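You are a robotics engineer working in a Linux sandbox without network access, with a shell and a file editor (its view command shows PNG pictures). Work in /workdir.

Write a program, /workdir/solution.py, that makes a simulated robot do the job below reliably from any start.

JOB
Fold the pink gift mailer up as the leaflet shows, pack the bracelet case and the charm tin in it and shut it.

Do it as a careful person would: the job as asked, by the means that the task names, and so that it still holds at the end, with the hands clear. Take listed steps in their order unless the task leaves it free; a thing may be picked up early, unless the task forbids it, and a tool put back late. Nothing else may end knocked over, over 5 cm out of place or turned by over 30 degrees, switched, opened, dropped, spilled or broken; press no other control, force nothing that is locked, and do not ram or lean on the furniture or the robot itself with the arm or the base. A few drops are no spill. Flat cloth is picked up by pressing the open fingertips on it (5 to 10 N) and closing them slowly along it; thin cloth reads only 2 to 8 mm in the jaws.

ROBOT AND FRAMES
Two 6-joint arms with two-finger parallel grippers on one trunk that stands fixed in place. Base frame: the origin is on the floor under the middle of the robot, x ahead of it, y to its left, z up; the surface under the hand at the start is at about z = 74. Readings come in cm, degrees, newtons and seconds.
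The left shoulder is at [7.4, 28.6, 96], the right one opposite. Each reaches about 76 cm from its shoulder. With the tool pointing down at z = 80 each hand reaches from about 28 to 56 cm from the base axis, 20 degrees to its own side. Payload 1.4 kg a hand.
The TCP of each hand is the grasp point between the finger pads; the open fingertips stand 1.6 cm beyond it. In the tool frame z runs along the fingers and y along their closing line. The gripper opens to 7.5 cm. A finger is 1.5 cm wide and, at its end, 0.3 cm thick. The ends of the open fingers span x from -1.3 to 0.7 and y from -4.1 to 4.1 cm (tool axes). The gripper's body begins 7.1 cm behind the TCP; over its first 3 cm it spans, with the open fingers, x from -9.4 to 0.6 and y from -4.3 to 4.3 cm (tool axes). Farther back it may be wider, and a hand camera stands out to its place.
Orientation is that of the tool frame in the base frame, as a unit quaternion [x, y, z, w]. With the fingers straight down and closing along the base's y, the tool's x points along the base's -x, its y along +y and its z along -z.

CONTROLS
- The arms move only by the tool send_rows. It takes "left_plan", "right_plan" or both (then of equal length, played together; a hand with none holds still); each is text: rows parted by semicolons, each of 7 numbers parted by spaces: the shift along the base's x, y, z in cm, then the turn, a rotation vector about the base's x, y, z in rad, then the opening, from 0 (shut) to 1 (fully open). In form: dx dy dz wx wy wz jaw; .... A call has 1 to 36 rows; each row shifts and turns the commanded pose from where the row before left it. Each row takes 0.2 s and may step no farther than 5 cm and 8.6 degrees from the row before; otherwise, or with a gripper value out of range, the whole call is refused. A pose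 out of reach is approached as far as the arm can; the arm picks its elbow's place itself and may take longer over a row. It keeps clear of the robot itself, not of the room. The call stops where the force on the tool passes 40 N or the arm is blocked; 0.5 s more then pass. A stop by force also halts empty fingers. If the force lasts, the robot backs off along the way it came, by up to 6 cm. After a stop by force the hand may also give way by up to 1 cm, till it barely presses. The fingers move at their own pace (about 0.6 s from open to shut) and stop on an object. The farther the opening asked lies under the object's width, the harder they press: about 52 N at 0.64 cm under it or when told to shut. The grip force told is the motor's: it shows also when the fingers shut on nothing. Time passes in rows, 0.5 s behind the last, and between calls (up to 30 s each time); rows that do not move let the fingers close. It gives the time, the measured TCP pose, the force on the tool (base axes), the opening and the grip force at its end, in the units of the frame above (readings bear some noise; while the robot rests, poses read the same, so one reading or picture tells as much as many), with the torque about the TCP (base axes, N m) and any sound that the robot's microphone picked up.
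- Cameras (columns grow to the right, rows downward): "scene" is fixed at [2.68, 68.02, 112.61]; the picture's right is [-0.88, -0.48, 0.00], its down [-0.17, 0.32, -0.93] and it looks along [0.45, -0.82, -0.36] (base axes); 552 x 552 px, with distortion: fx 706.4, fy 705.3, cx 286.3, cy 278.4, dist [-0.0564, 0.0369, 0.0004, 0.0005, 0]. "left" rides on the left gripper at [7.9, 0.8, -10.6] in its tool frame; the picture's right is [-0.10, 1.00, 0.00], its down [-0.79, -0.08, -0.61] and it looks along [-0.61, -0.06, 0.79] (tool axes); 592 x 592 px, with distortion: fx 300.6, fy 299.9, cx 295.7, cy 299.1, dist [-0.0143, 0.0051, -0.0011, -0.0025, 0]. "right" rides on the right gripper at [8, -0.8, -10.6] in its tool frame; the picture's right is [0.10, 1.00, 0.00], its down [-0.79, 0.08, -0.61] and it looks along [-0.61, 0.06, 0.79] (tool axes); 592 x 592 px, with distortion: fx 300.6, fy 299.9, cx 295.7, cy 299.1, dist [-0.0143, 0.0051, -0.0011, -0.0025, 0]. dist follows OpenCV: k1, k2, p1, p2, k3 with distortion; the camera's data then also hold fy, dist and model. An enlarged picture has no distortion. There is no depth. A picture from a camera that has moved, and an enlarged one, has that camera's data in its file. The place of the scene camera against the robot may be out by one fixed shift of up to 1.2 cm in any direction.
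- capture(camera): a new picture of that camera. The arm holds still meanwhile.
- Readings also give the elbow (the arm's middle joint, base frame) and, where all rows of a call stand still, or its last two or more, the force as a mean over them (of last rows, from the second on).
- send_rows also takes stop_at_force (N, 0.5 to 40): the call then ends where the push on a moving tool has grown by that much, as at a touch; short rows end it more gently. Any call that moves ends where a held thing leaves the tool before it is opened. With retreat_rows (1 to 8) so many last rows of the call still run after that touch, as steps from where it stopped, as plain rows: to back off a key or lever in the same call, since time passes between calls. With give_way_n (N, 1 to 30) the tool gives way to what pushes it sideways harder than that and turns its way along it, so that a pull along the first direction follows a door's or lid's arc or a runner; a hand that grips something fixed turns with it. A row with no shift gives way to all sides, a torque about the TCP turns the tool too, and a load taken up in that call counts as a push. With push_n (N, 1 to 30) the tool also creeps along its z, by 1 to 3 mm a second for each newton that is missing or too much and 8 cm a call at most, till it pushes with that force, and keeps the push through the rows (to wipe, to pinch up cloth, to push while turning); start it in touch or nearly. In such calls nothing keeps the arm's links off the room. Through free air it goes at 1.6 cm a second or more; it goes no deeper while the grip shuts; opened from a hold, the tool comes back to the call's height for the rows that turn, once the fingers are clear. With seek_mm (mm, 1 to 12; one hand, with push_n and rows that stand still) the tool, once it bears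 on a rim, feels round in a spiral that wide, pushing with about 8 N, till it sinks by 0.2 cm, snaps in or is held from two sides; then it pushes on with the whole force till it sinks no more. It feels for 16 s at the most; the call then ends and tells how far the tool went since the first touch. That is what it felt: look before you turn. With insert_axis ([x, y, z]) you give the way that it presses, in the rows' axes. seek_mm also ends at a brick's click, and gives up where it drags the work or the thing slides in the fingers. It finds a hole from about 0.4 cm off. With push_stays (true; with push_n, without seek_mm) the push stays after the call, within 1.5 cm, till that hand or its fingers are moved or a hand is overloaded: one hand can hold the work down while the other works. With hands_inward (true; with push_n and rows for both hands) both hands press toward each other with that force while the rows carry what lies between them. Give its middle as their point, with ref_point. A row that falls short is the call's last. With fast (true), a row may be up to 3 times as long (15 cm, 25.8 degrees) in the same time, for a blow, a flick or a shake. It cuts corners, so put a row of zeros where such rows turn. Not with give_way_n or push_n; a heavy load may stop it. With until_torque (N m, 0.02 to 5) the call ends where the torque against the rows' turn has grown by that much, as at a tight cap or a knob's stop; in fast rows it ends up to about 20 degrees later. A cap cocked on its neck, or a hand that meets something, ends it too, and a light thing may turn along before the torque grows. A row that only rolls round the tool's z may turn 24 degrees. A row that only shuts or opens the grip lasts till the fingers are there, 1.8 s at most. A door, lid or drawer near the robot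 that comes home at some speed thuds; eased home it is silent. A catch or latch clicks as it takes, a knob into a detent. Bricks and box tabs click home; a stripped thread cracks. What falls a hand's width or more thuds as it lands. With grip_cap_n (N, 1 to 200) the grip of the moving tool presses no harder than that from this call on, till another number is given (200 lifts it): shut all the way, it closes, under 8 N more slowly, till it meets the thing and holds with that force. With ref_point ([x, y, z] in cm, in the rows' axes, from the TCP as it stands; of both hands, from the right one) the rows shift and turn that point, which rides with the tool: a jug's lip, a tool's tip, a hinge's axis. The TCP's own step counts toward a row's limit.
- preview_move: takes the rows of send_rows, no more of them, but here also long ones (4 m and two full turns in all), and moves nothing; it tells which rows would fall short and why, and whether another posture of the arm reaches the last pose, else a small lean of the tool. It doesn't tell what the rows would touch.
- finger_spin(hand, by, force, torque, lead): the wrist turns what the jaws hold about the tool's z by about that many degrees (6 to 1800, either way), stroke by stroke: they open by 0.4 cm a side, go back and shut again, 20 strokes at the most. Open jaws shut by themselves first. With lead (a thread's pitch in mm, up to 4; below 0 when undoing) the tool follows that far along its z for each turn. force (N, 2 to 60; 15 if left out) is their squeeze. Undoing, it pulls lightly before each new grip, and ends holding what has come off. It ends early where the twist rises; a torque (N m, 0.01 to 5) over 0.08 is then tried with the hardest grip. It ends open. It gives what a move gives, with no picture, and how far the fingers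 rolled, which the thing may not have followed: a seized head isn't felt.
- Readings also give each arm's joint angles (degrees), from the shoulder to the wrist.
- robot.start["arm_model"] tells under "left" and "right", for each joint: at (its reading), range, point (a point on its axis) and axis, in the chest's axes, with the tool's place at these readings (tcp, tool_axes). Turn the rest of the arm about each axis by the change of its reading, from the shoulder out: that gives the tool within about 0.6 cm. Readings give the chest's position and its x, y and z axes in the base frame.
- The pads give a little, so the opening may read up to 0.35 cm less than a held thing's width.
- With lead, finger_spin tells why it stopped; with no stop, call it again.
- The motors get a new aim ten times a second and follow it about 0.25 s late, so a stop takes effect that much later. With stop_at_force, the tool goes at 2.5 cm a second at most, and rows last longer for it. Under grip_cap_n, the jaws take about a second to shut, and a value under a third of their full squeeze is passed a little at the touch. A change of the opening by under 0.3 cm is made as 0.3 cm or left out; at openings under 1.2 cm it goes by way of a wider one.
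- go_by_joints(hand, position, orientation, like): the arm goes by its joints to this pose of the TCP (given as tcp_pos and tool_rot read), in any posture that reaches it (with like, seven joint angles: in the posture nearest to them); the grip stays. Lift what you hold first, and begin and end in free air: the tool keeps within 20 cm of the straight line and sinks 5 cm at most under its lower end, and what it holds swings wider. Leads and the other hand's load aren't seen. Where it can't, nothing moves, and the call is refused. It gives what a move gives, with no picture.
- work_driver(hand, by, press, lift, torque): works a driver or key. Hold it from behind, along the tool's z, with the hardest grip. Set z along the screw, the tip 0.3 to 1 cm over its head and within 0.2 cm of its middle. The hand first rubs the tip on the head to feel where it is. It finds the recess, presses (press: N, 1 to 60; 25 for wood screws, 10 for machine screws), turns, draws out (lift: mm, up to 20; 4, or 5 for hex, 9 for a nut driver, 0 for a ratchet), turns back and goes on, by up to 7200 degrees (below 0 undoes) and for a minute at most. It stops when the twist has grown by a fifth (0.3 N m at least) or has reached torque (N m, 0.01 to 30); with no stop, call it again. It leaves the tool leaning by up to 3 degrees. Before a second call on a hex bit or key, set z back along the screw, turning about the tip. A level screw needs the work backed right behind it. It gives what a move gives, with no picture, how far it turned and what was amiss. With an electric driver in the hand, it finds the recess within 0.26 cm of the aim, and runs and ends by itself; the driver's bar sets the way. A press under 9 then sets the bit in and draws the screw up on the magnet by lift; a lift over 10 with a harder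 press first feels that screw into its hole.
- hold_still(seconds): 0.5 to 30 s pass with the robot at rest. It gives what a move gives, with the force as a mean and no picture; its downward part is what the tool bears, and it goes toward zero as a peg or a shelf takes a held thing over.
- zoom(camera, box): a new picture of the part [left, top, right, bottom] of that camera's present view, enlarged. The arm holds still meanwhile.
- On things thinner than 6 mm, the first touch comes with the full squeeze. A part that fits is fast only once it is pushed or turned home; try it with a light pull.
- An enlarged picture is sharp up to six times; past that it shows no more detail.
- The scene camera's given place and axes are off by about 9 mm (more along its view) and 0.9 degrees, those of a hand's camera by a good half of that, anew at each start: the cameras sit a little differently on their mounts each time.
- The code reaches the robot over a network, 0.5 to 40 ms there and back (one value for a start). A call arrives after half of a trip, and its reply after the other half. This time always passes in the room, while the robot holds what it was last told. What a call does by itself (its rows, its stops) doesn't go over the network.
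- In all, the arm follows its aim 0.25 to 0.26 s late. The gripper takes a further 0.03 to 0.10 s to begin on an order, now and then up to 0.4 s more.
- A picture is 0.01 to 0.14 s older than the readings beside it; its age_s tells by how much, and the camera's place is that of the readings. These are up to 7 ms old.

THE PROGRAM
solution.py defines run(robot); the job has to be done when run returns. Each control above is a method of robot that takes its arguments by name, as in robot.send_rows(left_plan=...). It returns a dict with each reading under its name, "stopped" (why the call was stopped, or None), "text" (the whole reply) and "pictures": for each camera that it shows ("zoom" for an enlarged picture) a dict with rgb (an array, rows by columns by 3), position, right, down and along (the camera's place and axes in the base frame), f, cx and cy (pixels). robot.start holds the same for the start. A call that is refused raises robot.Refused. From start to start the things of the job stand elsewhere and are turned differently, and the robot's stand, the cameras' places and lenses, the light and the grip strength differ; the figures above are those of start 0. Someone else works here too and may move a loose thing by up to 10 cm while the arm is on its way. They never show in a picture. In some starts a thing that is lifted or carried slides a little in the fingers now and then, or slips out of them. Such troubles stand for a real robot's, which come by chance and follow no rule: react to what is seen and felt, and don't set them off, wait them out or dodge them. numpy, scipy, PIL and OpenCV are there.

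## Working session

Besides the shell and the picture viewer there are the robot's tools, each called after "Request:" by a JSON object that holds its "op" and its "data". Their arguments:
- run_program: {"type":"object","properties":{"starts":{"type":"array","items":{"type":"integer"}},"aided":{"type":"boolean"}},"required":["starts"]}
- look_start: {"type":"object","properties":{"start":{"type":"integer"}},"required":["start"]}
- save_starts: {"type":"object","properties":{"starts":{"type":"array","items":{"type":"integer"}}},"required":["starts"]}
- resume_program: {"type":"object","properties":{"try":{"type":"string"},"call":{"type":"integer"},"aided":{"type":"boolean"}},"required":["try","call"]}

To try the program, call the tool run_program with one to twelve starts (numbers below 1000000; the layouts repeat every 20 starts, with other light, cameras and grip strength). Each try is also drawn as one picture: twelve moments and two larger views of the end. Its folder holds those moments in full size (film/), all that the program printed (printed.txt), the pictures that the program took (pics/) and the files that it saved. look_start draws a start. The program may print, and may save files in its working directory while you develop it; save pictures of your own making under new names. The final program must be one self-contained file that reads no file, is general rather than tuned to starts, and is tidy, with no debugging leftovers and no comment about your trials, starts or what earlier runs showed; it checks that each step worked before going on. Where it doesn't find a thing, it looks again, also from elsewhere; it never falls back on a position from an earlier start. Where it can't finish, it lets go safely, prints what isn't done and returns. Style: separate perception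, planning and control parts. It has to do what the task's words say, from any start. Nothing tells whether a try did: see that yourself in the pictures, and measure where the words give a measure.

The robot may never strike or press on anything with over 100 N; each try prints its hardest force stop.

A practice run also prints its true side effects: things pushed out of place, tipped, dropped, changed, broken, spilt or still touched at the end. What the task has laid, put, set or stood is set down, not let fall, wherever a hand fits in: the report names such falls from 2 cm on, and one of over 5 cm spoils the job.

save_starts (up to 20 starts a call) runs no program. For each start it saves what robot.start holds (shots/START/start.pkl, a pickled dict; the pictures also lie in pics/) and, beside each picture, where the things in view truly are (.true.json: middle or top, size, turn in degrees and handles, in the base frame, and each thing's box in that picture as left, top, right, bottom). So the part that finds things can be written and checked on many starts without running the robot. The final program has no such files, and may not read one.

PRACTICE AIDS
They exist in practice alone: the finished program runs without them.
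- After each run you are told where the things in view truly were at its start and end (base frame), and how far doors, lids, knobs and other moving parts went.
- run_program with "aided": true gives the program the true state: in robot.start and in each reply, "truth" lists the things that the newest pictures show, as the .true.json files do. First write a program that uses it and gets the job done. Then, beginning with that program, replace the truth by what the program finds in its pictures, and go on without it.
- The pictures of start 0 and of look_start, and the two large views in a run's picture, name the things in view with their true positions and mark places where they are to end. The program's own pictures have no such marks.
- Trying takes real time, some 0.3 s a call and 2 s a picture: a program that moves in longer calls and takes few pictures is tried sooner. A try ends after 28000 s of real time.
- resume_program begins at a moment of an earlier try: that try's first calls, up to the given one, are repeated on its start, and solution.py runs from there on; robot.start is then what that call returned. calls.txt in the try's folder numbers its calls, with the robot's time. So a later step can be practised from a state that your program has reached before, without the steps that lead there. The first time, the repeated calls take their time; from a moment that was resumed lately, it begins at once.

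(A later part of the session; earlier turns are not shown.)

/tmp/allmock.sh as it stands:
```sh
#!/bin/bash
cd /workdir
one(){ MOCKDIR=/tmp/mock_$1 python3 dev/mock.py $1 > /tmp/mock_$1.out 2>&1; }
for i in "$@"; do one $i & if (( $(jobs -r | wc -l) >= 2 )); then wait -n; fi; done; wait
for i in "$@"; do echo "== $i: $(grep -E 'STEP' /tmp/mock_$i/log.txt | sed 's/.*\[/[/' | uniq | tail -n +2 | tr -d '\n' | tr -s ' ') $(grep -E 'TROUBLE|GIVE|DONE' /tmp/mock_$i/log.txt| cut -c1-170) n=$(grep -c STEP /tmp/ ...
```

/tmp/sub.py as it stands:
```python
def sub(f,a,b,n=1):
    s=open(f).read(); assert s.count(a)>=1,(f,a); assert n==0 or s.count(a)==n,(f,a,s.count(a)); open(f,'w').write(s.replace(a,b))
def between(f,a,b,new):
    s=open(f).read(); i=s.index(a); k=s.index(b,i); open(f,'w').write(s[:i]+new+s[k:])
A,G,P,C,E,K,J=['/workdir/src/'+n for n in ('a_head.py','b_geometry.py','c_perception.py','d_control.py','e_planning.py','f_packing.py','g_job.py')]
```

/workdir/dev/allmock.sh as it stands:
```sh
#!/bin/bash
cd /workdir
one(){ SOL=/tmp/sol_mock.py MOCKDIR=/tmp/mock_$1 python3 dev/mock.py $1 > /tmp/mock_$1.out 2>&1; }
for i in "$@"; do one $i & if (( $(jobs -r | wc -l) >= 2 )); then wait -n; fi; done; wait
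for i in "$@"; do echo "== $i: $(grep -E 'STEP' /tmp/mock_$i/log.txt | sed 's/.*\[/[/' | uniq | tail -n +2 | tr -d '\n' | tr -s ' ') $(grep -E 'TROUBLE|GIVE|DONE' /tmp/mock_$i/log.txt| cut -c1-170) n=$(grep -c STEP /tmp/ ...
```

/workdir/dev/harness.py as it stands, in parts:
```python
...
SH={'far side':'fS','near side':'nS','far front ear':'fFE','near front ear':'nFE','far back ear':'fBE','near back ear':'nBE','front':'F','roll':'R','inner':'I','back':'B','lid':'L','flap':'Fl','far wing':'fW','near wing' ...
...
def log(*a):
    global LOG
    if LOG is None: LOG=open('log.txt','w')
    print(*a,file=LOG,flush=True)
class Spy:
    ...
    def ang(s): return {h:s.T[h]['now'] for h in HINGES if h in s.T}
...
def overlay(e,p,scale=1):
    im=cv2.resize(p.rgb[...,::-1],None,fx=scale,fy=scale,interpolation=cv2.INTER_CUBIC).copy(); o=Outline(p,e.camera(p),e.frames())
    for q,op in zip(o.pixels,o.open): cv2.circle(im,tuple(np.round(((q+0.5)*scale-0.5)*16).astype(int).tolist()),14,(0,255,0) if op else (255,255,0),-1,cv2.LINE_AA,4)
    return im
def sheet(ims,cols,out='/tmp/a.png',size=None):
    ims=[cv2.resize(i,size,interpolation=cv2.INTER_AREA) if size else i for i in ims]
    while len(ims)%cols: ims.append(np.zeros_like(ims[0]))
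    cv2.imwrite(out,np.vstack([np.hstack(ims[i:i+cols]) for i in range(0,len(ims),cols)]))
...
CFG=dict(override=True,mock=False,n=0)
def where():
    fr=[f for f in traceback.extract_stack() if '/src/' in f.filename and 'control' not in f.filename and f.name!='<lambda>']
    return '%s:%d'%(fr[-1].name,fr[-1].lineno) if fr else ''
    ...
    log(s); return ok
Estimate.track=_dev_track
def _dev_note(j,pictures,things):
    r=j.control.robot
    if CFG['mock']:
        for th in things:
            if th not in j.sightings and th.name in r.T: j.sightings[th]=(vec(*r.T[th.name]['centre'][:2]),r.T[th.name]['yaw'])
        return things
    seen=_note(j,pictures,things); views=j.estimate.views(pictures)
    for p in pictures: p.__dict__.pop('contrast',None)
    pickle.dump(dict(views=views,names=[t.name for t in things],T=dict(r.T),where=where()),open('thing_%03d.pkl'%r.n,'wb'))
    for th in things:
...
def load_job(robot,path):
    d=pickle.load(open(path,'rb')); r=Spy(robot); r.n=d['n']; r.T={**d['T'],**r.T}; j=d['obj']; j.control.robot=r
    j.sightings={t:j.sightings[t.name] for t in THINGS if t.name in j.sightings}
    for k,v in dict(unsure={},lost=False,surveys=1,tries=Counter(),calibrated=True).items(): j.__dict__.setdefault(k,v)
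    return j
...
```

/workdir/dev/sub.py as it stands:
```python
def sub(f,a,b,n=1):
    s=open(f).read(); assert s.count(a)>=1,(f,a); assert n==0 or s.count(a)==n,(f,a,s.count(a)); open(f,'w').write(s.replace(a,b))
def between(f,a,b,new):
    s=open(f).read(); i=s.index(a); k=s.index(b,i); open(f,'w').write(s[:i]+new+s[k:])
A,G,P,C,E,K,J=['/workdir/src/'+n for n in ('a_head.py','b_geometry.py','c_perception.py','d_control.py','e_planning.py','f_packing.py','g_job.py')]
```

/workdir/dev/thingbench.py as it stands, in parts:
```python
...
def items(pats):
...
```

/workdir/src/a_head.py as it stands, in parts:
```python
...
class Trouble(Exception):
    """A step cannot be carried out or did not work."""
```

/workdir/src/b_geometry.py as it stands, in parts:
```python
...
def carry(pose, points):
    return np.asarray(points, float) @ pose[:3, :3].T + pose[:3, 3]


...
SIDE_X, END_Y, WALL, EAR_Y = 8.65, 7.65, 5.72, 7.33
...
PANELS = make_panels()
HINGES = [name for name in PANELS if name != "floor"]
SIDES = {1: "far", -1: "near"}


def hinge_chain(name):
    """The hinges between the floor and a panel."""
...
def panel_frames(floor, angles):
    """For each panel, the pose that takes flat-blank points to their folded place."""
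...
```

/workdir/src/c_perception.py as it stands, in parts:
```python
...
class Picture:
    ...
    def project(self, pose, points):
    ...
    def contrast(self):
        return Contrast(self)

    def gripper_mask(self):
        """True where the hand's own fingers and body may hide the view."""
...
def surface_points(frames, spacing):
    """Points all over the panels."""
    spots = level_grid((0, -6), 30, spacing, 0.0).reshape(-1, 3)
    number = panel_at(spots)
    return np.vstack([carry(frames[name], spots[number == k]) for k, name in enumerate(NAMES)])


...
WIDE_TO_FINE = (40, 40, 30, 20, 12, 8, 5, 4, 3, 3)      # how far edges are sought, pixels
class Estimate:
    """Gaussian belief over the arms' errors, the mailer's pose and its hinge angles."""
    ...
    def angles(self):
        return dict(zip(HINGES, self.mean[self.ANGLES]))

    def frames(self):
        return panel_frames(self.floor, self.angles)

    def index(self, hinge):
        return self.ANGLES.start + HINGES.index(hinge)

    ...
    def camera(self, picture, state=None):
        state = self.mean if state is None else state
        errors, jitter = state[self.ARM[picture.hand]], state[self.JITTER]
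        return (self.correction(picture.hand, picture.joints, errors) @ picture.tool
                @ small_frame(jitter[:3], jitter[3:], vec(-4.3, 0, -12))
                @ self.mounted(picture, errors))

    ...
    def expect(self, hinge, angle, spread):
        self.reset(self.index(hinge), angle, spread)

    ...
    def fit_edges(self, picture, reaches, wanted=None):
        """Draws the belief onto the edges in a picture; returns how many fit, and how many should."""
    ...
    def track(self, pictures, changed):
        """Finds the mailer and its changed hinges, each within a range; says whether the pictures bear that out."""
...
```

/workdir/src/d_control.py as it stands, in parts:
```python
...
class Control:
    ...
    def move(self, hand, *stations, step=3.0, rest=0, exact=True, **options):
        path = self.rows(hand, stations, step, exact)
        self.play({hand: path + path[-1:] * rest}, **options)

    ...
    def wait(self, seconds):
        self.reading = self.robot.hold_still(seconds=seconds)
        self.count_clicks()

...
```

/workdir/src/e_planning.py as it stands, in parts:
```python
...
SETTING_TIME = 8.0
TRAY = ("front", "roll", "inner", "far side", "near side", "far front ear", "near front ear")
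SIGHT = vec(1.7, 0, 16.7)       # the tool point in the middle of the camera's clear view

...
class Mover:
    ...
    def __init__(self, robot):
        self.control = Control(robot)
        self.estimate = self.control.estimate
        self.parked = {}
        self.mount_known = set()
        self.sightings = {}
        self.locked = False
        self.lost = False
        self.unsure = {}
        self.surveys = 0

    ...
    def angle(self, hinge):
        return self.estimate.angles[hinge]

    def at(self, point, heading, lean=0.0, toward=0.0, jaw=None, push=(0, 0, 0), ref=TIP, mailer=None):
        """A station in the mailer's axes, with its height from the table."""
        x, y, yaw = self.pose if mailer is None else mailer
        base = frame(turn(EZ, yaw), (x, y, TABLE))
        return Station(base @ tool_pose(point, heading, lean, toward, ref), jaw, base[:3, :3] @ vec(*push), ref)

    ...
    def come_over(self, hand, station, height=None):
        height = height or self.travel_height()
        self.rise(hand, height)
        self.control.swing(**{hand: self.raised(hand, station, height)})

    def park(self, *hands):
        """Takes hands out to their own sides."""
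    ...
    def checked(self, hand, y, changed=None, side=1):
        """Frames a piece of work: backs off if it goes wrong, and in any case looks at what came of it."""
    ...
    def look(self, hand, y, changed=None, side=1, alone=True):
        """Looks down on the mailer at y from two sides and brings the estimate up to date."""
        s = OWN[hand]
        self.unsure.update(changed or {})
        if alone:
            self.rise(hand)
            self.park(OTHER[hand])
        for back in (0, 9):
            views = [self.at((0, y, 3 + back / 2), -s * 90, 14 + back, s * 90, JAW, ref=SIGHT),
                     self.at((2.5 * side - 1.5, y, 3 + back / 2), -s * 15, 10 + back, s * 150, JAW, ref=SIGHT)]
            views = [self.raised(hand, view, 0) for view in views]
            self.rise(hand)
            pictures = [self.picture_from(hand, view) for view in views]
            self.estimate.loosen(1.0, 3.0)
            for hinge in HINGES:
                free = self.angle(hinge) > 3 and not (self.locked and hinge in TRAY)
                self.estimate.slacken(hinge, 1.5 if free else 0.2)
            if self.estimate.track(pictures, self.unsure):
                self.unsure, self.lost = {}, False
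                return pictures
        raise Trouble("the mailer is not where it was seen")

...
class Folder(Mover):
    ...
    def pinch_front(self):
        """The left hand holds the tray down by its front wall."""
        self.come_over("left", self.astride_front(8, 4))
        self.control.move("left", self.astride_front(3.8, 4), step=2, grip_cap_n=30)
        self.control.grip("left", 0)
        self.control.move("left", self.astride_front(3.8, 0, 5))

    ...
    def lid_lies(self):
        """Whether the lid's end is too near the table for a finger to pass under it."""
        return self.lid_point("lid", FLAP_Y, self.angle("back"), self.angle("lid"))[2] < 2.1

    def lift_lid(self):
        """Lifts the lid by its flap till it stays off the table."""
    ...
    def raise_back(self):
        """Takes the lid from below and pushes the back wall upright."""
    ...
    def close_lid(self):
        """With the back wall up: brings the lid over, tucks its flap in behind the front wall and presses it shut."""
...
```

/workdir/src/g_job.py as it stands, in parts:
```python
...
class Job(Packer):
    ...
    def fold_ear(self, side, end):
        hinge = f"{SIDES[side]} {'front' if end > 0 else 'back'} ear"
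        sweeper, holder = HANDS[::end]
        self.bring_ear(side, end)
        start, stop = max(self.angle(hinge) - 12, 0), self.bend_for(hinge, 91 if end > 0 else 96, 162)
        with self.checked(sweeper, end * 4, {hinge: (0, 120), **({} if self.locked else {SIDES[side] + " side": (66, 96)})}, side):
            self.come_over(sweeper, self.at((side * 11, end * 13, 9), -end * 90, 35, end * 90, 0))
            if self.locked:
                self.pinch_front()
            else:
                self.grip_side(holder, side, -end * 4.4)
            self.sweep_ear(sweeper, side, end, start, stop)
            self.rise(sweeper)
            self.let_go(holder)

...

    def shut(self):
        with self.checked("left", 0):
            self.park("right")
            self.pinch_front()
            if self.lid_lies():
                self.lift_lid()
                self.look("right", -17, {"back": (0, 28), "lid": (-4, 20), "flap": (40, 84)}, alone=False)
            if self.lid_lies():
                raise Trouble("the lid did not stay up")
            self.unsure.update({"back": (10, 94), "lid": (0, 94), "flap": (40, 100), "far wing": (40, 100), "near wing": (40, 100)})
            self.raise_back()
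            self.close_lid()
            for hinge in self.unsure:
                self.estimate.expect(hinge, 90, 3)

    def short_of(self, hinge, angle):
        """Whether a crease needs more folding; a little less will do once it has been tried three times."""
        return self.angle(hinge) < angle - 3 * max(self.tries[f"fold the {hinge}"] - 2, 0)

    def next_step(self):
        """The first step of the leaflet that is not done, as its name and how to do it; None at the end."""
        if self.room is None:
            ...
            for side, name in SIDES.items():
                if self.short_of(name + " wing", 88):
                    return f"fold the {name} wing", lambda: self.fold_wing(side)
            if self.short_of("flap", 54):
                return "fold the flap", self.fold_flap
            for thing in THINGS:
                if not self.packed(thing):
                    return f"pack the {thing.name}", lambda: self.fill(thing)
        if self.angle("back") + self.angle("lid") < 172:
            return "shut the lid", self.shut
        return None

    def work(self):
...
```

View /tmp/a.png

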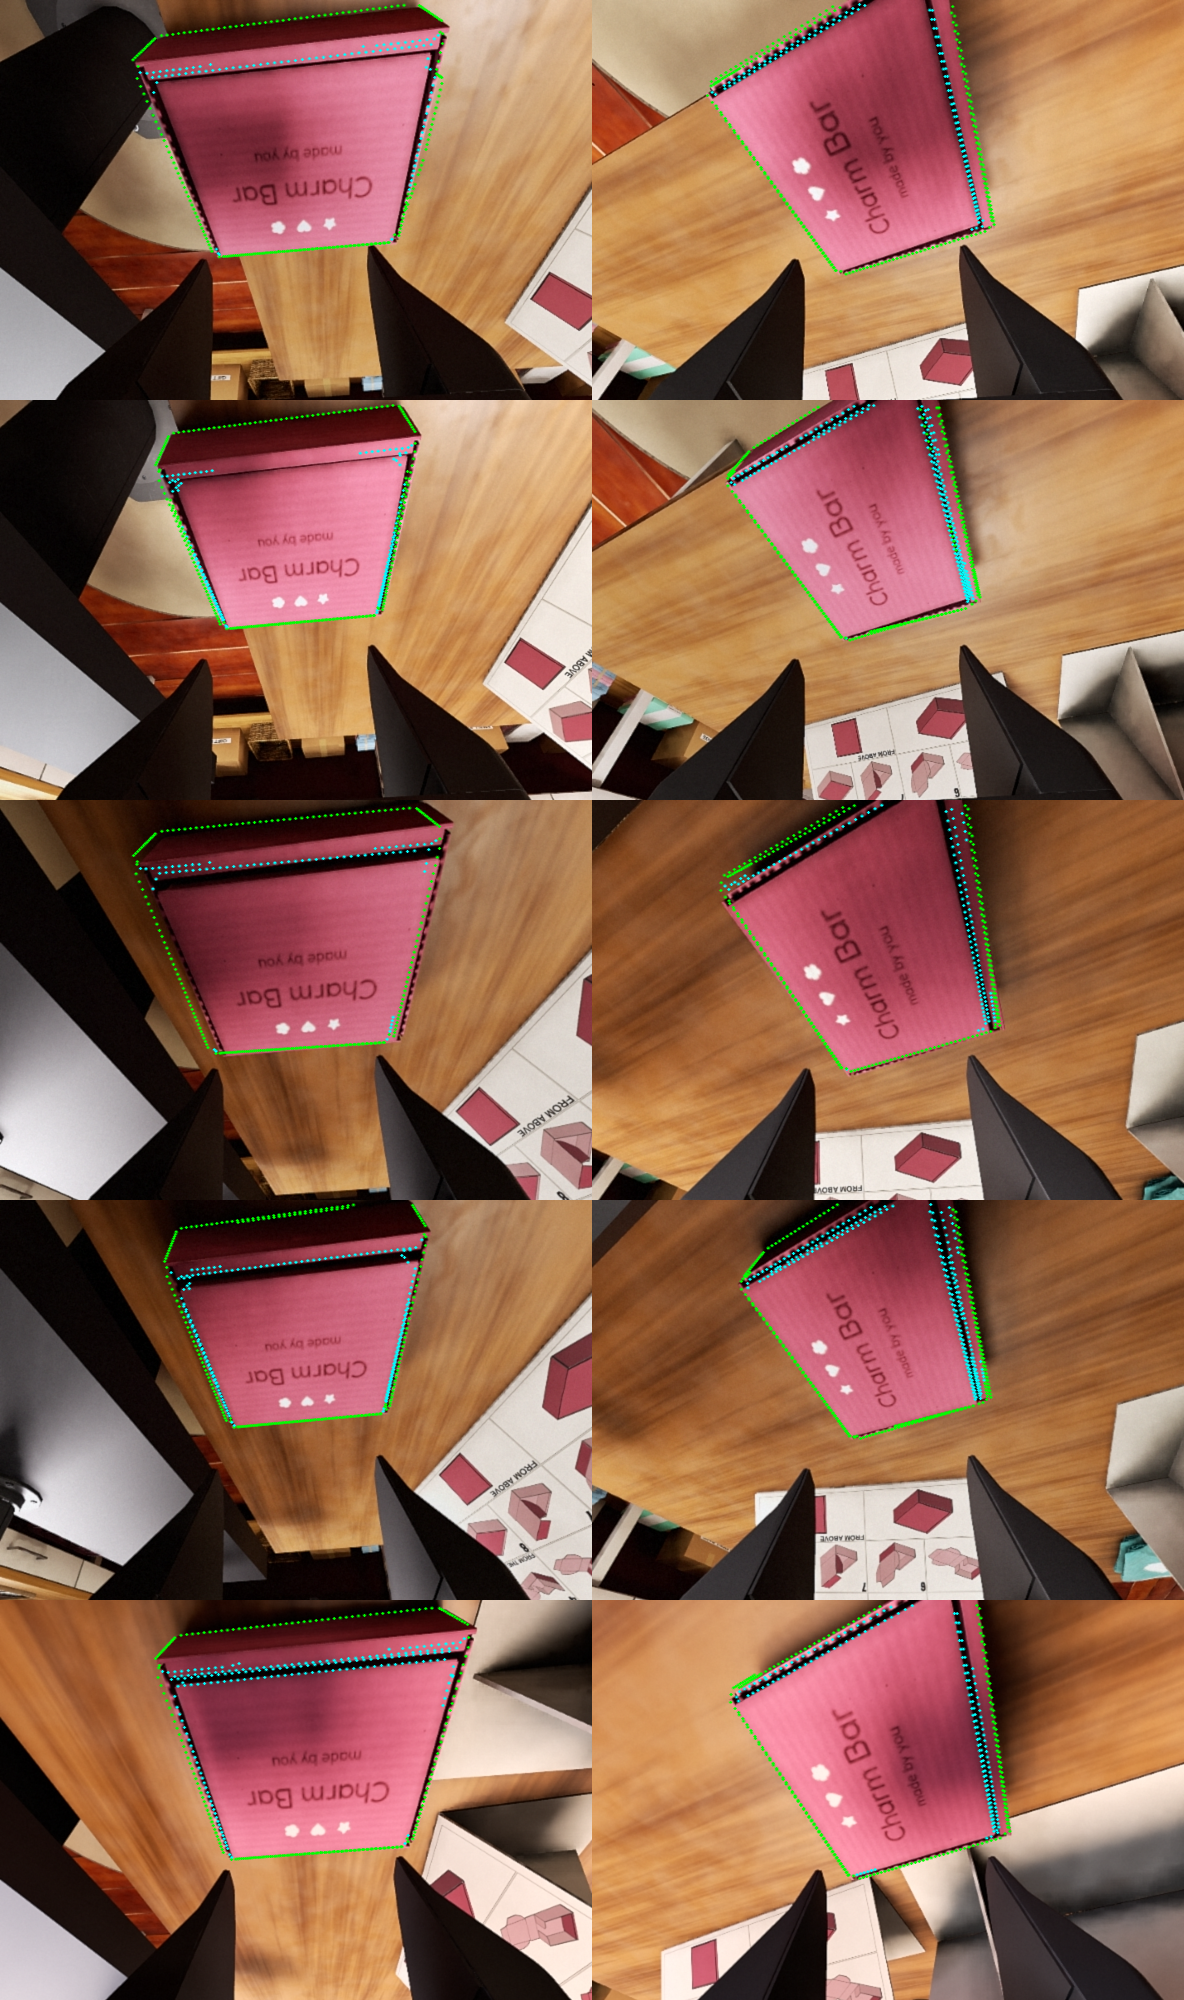

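```bash
cd /workdir; cat > /tmp/t.py <<'EOF'
import sys; sys.path.insert(0,'/workdir/dev')
from harness import *
import harness
ims=[]
for f in ['runs/061_start1/look_819.pkl','runs/061_start1/look_824.pkl','runs/062_start3/look_1197.pkl','runs/062_start3/look_1202.pkl','runs/062_start33/look_995.pkl']:
    d=pickle.load(open(f,'rb'))
    for mode in ('tray','all'):
        e=Estimate(d['arms']); e.mean,e.cov=d['pre'][0].copy(),d['pre'][1].copy()
        w=None if mode=='all' else ~np.any([RIDES_ON[h] for h in d['changed']],0)
        r=[e.fit_edges(p,WIDE_TO_FINE,w) for p in d['pictures']]
        print(f[5:],mode,r,{SH[h]:round(e.angles[h]) for h in ('back','lid','far side','near side')})
    ims+=[overlay(e,p,2)[:700,100:1100] for p in d['pictures'][:1]]
sheet([ims[0],ims[2]],1)
EOF
python3 /tmp/t.py
```

```text
061_start1/look_819.pkl tray [array([ 64., 121.]), array([112., 170.])] {'B': 90, 'L': 90, 'fS': 90, 'nS': 90}
061_start1/look_819.pkl all [array([155., 205.]), array([205., 253.])] {'B': 90, 'L': 90, 'fS': 90, 'nS': 90}
061_start1/look_824.pkl tray [array([ 78., 111.]), array([115., 147.])] {'B': 90, 'L': 90, 'fS': 90, 'nS': 89}
061_start1/look_824.pkl all [array([155., 195.]), array([197., 233.])] {'B': 90, 'L': 92, 'fS': 90, 'nS': 90}
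062_start3/look_1197.pkl tray [array([ 53., 115.]), array([ 91., 145.])] {'B': 90, 'L': 90, 'fS': 90, 'nS': 89}
062_start3/look_1197.pkl all [array([144., 245.]), array([175., 259.])] {'B': 88, 'L': 86, 'fS': 90, 'nS': 89}
062_start3/look_1202.pkl tray [array([67., 97.]), array([ 94., 124.])] {'B': 90, 'L': 90, 'fS': 90, 'nS': 89}
062_start3/look_1202.pkl all [array([170., 239.]), array([156., 251.])] {'B': 87, 'L': 85, 'fS': 90, 'nS': 89}
062_start33/look_995.pkl tray [array([59., 97.]), array([104., 131.])] {'B': 90, 'L': 90, 'fS': 89, 'nS': 89}
062_start33/look_995.pkl all [array([131., 158.]), array([177., 248.])] {'B': 88, 'L': 90, 'fS': 89, 'nS': 89}
```

View /tmp/a.png

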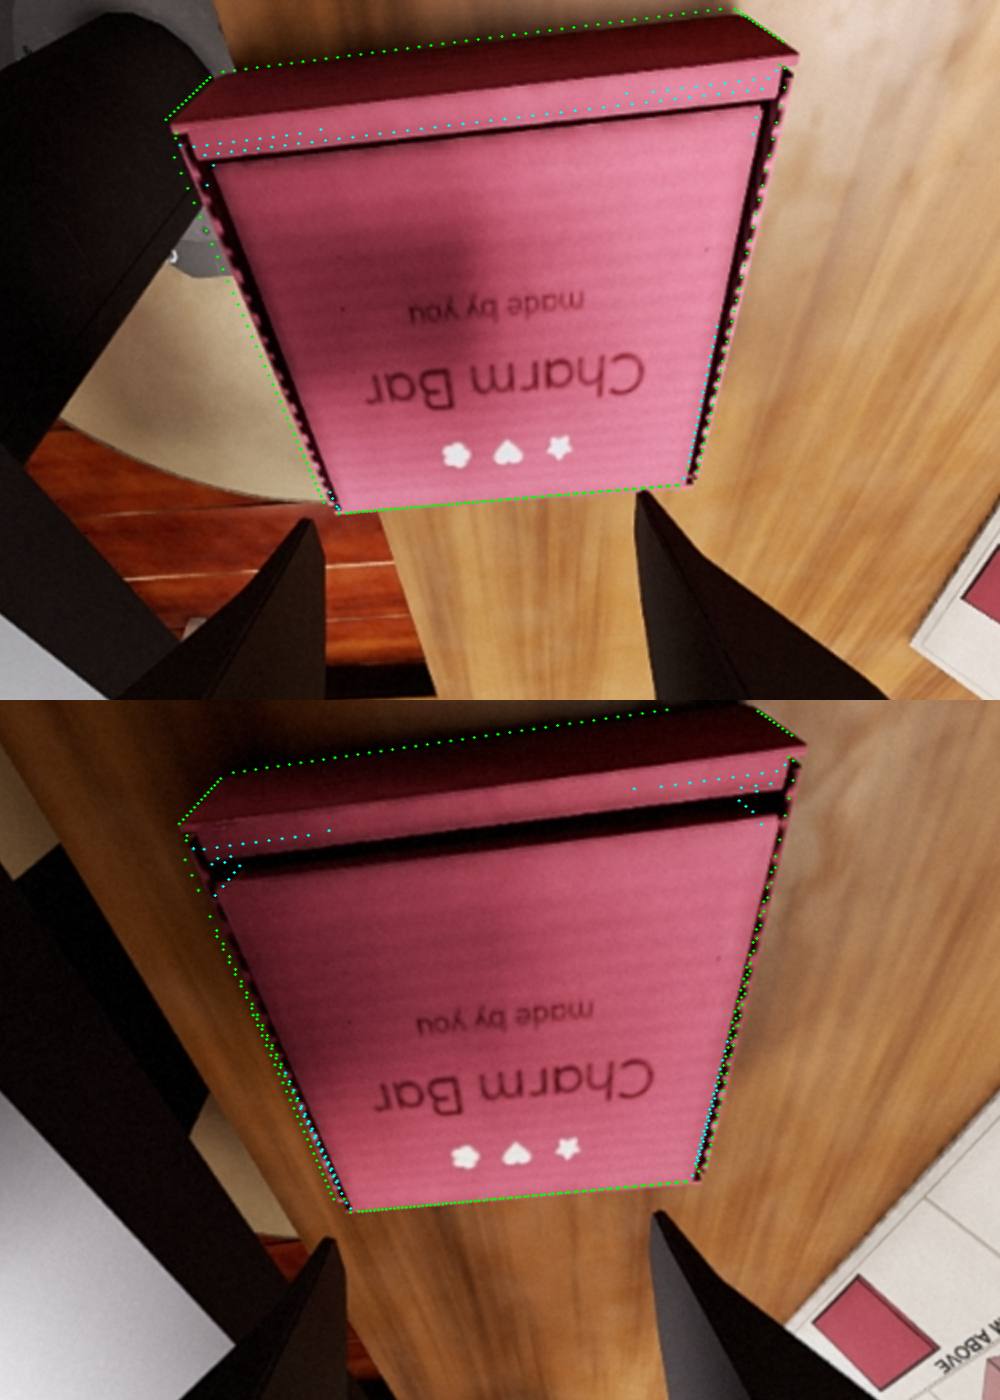

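```bash
cd /workdir; cat > /tmp/ed.py <<'EOF'
import sys; sys.path.insert(0,'/workdir/dev')
from sub import *
s=open(P).read().rstrip('\n')+'''

    def shows_shut(self, pictures):
        """Whether pictures show no table within the outline of a shut mailer and no pink just around it."""
        before, strays = (self.mean.copy(), self.cov.copy()), []
        for hinge in COVER:
            self.expect(hinge, 90, 1)
        for picture in pictures:
            self.fit_edges(picture, WIDE_TO_FINE)
            pixels = picture.project(self.camera(picture), surface_points(self.frames(), 0.25))
            inside = cv2.fillConvexPoly(np.zeros(picture.rgb.shape[:2], np.uint8), cv2.convexHull(pixels.astype(np.int32)), 1)
            within, near, around = (change(inside, np.ones((size, size))) > 0
                                    for change, size in ((cv2.erode, 13), (cv2.dilate, 13), (cv2.dilate, 35)))
            colour = picture.contrast.colour * ~picture.gripper_mask()
            strays += [(colour[within] <= 0).mean() / 4 if within.any() else 1, (colour[around & ~near] > 0).mean()]
        print(strays)
        if max(strays) > 0.04:
            self.mean, self.cov = before
        return max(strays) <= 0.04
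'''
open(P,'w').write(s)
sub(E,'''TRAY = ("front", "roll", "inner", "far side", "near side", "far front ear", "near front ear")
''','')
sub(G,'''SIDES = {1: "far", -1: "near"}
''','''SIDES = {1: "far", -1: "near"}
TRAY = ("front", "roll", "inner", "far side", "near side", "far front ear", "near front ear")
COVER = ("back", "lid", "flap", "far wing", "near wing")
''')
EOF
python3 /tmp/ed.py; cat > /tmp/t.py <<'EOF'
import sys; sys.path.insert(0,'/workdir/dev')
from harness import *
import harness
for f in ['runs/061_start1/look_819.pkl','runs/061_start1/look_824.pkl','runs/062_start3/look_1197.pkl','runs/062_start3/look_1202.pkl','runs/062_start33/look_995.pkl']:
    d=pickle.load(open(f,'rb'))
    e=Estimate(d['arms']); e.mean,e.cov=d['pre'][0].copy(),d['pre'][1].copy(); print(e.shows_shut(d['pictures']))
# synthetic negatives
d=pickle.load(open('runs/062_start33/look_995.pkl','rb'))
for B,L,extra in ((90,90,{}),(88,86,{}),(88,82,{}),(86,79,{}),(84,74,{}),(60,60,{}),(88,88,{'far wing':20}),(88,88,{'near wing':20})):
    e=Estimate(d['arms']); e.mean,e.cov=d['post'].copy(),d['pre'][1].copy(); pics=[]
    fr=panel_frames(e.floor,{**e.angles,**{h:90 for h in COVER},'back':B,'lid':L,**extra})
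    for p in d['pictures']:
        import copy; q=copy.copy(p); q.__dict__.pop('contrast',None); im=np.zeros_like(p.rgb); im[:]=(200,150,90)
        for n,pan in PANELS.items():
            for dz in (-.15,.15): cv2.fillPoly(im,[np.round(p.project(e.camera(p),carry(fr[n],np.c_[pan.outline,np.full(len(pan.outline),dz)]))).astype(np.int32)],(220,110,140))
        q.rgb=im; pics.append(q)
    print(B,L,extra,e.shows_shut(pics))
EOF
python3 /tmp/t.py | sed -E 's/np.float64\(([0-9]\.[0-9]{1,3})[0-9e-]*\)/\1/g'
```

```text
[0.001, 0.0, 0.002, 0.0]
True
[0.001, 0.0, 0.001, 0.0]
True
[0.007, 0.000, 0.006, 0.0]
True
[0.006, 0.001, 0.006, 0.000]
True
[0.004, 0.0, 0.002, 0.0]
True
[0.0, 0.0, 0.0, 0.0]
90 90 {} True
[0.0, 0.0, 0.0, 0.0]
88 86 {} True
[0.0, 0.012, 0.0, 0.009]
88 82 {} True
[0.0, 0.076, 0.0, 0.023]
86 79 {} False
[0.0, 0.149, 0.0, 0.054]
84 74 {} False
[0.0, 0.200, 0.0, 0.379]
60 60 {} False
[0.0, 0.154, 0.0, 0.084]
88 88 {'far wing': 20} False
[0.0, 0.147, 0.0, 0.190]
88 88 {'near wing': 20} False
```

```bash
cd /workdir; cat > /tmp/ed.py <<'EOF'
import sys; sys.path.insert(0,'/workdir/dev')
from sub import *
s=open(P).read(); i=s.index("    def shows_shut(")
open(P,'w').write(s[:i]+'''    def shows_shut(self, pictures):
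        """Whether pictures show pink all over the outline of a shut mailer, and none just around it."""
        before = self.mean.copy(), self.cov.copy()
        for hinge in COVER:
            self.expect(hinge, 90, 1)
        for picture in pictures:
            self.fit_edges(picture, WIDE_TO_FINE)
            hull = cv2.convexHull(picture.project(self.camera(picture), surface_points(self.frames(), 0.25)).astype(np.int32))
            inside = cv2.fillConvexPoly(np.zeros(picture.rgb.shape[:2], np.uint8), hull, 1)
            near, around = (cv2.dilate(inside, np.ones((size, size))) > 0 for size in (13, 35))
            colour = picture.contrast.colour * ~picture.gripper_mask()
            if not inside.any() or colour[inside > 0].mean() < 0.6 or (colour[around & ~near] > 0).mean() > 0.025:
                self.mean, self.cov = before
                return False
        return True
''')
sub(E,"""        self.locked = False
""","""        self.locked = False
        self.closed = False
""")
sub(E,"""            if self.estimate.track(pictures, self.unsure):
                self.unsure, self.lost = {}, False
""","""            self.closed = self.angle("lid") > 70 and self.estimate.shows_shut(pictures)
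            if self.closed or self.estimate.track(pictures, self.unsure):
                self.unsure, self.lost = {}, False
""")
s=open(E).read().rstrip('\n')+'''

    def press_lid(self):
        """Presses a lid that stands ajar down at its front."""
        def on_lid(z, push=0):
            return self.at((0, 3.5, z), 0, 10, 90, 0, (0, 0, -push))

        self.come_over("left", on_lid(12))
        self.control.move("left", on_lid(WALL + 0.2, 5), step=0.8)
        self.control.wait(SETTING_TIME / 2)
'''
open(E,'w').write(s)
between(J,"    def shut(self):","    def short_of(",'''    def shut(self):
        anyhow = dict(zip(COVER, ((10, 94), (0, 94), (40, 100), (20, 100), (20, 100))))
        with self.checked("left", 0):
            self.park("right")
            if self.angle("back") + self.angle("lid") > 150:
                self.unsure.update(anyhow)
                self.press_lid()
            else:
                self.pinch_front()
                if self.lid_lies():
                    self.lift_lid()
                    self.look("right", -17, {"back": (0, 28), "lid": (-4, 20), "flap": (40, 84)}, alone=False)
                if self.lid_lies():
                    raise Trouble("the lid did not stay up")
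                self.unsure.update(anyhow)
                self.raise_back()
                self.close_lid()
            for hinge in COVER:
                self.estimate.expect(hinge, 90, 3)

''')
sub(J,"""        if self.angle("back") + self.angle("lid") < 172:
            return "shut the lid", self.shut
        return None
""","""        return None if self.closed else ("shut the lid", self.shut)
""")
H='/workdir/dev/harness.py'
sub(H,"Estimate.track=_dev_track\n","""Estimate.track=_dev_track
_shows=Estimate.shows_shut
def _dev_shows(e,pictures):
    if CFG['mock']: return True
    r=CFG['job'].control.robot; pre=(e.mean.copy(),e.cov.copy()); ok=_shows(e,pictures)
    for p in pictures: p.__dict__.pop('contrast',None)
    pickle.dump(dict(pre=pre,arms=e.arms,pictures=pictures,changed={},T=dict(r.T),fresh=set(r.fresh),where=where(),post=e.mean.copy()),open('shut_%03d.pkl'%r.n,'wb'))
    log('LOOK #%d SHUT %s'%(r.n,ok),' '.join('%s=%.0f'%(SH[h],a) for h,a in r.ang().items() if h in COVER)); return ok
Estimate.shows_shut=_dev_shows
""")
sub(H,"dict(unsure={},lost=False,","dict(unsure={},closed=False,lost=False,")
sub(J,"""        with self.checked(sweeper, end * 4, {hinge: (0, 120), **({} if self.locked else {SIDES[side] + " side": (66, 96)})}, side):""",
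"""        with self.checked(sweeper, end * 4, {hinge: (0, 120)} | ({} if self.locked else {SIDES[side] + " side": (66, 96)}), side):""")
EOF
python3 /tmp/ed.py; python3 --version; NL=4 dev/allmock.sh 4 11; cp /tmp/sol_drive.py solution.py; cat solution.py
```

```text
Python 3.13.15
== 4: [45.8 0.4 -3. ][38. 6. 0.][40. 6. 0.] DONE #619 t=885 n=17
== 11: [ 32.3 -1.7 -12. ][28. 6. 0.][40. 6. 0.][36. 6. 0.][31. 6. 0.][37. 6. 0.][31. 6. 0.][39. 6. 0.] DONE #727 t=1054 n=16
CLOSE call 242 ['right'] hands 3.4 body 13.1 table 4.3 stand 5.8 fold_ear:105 > sweep_ear:347
import sys,re; sys.path.insert(0,'/workdir/dev')
from harness import *
def run(robot):
    drive(begin(robot,override=False),tries=5,troubles=4)
```

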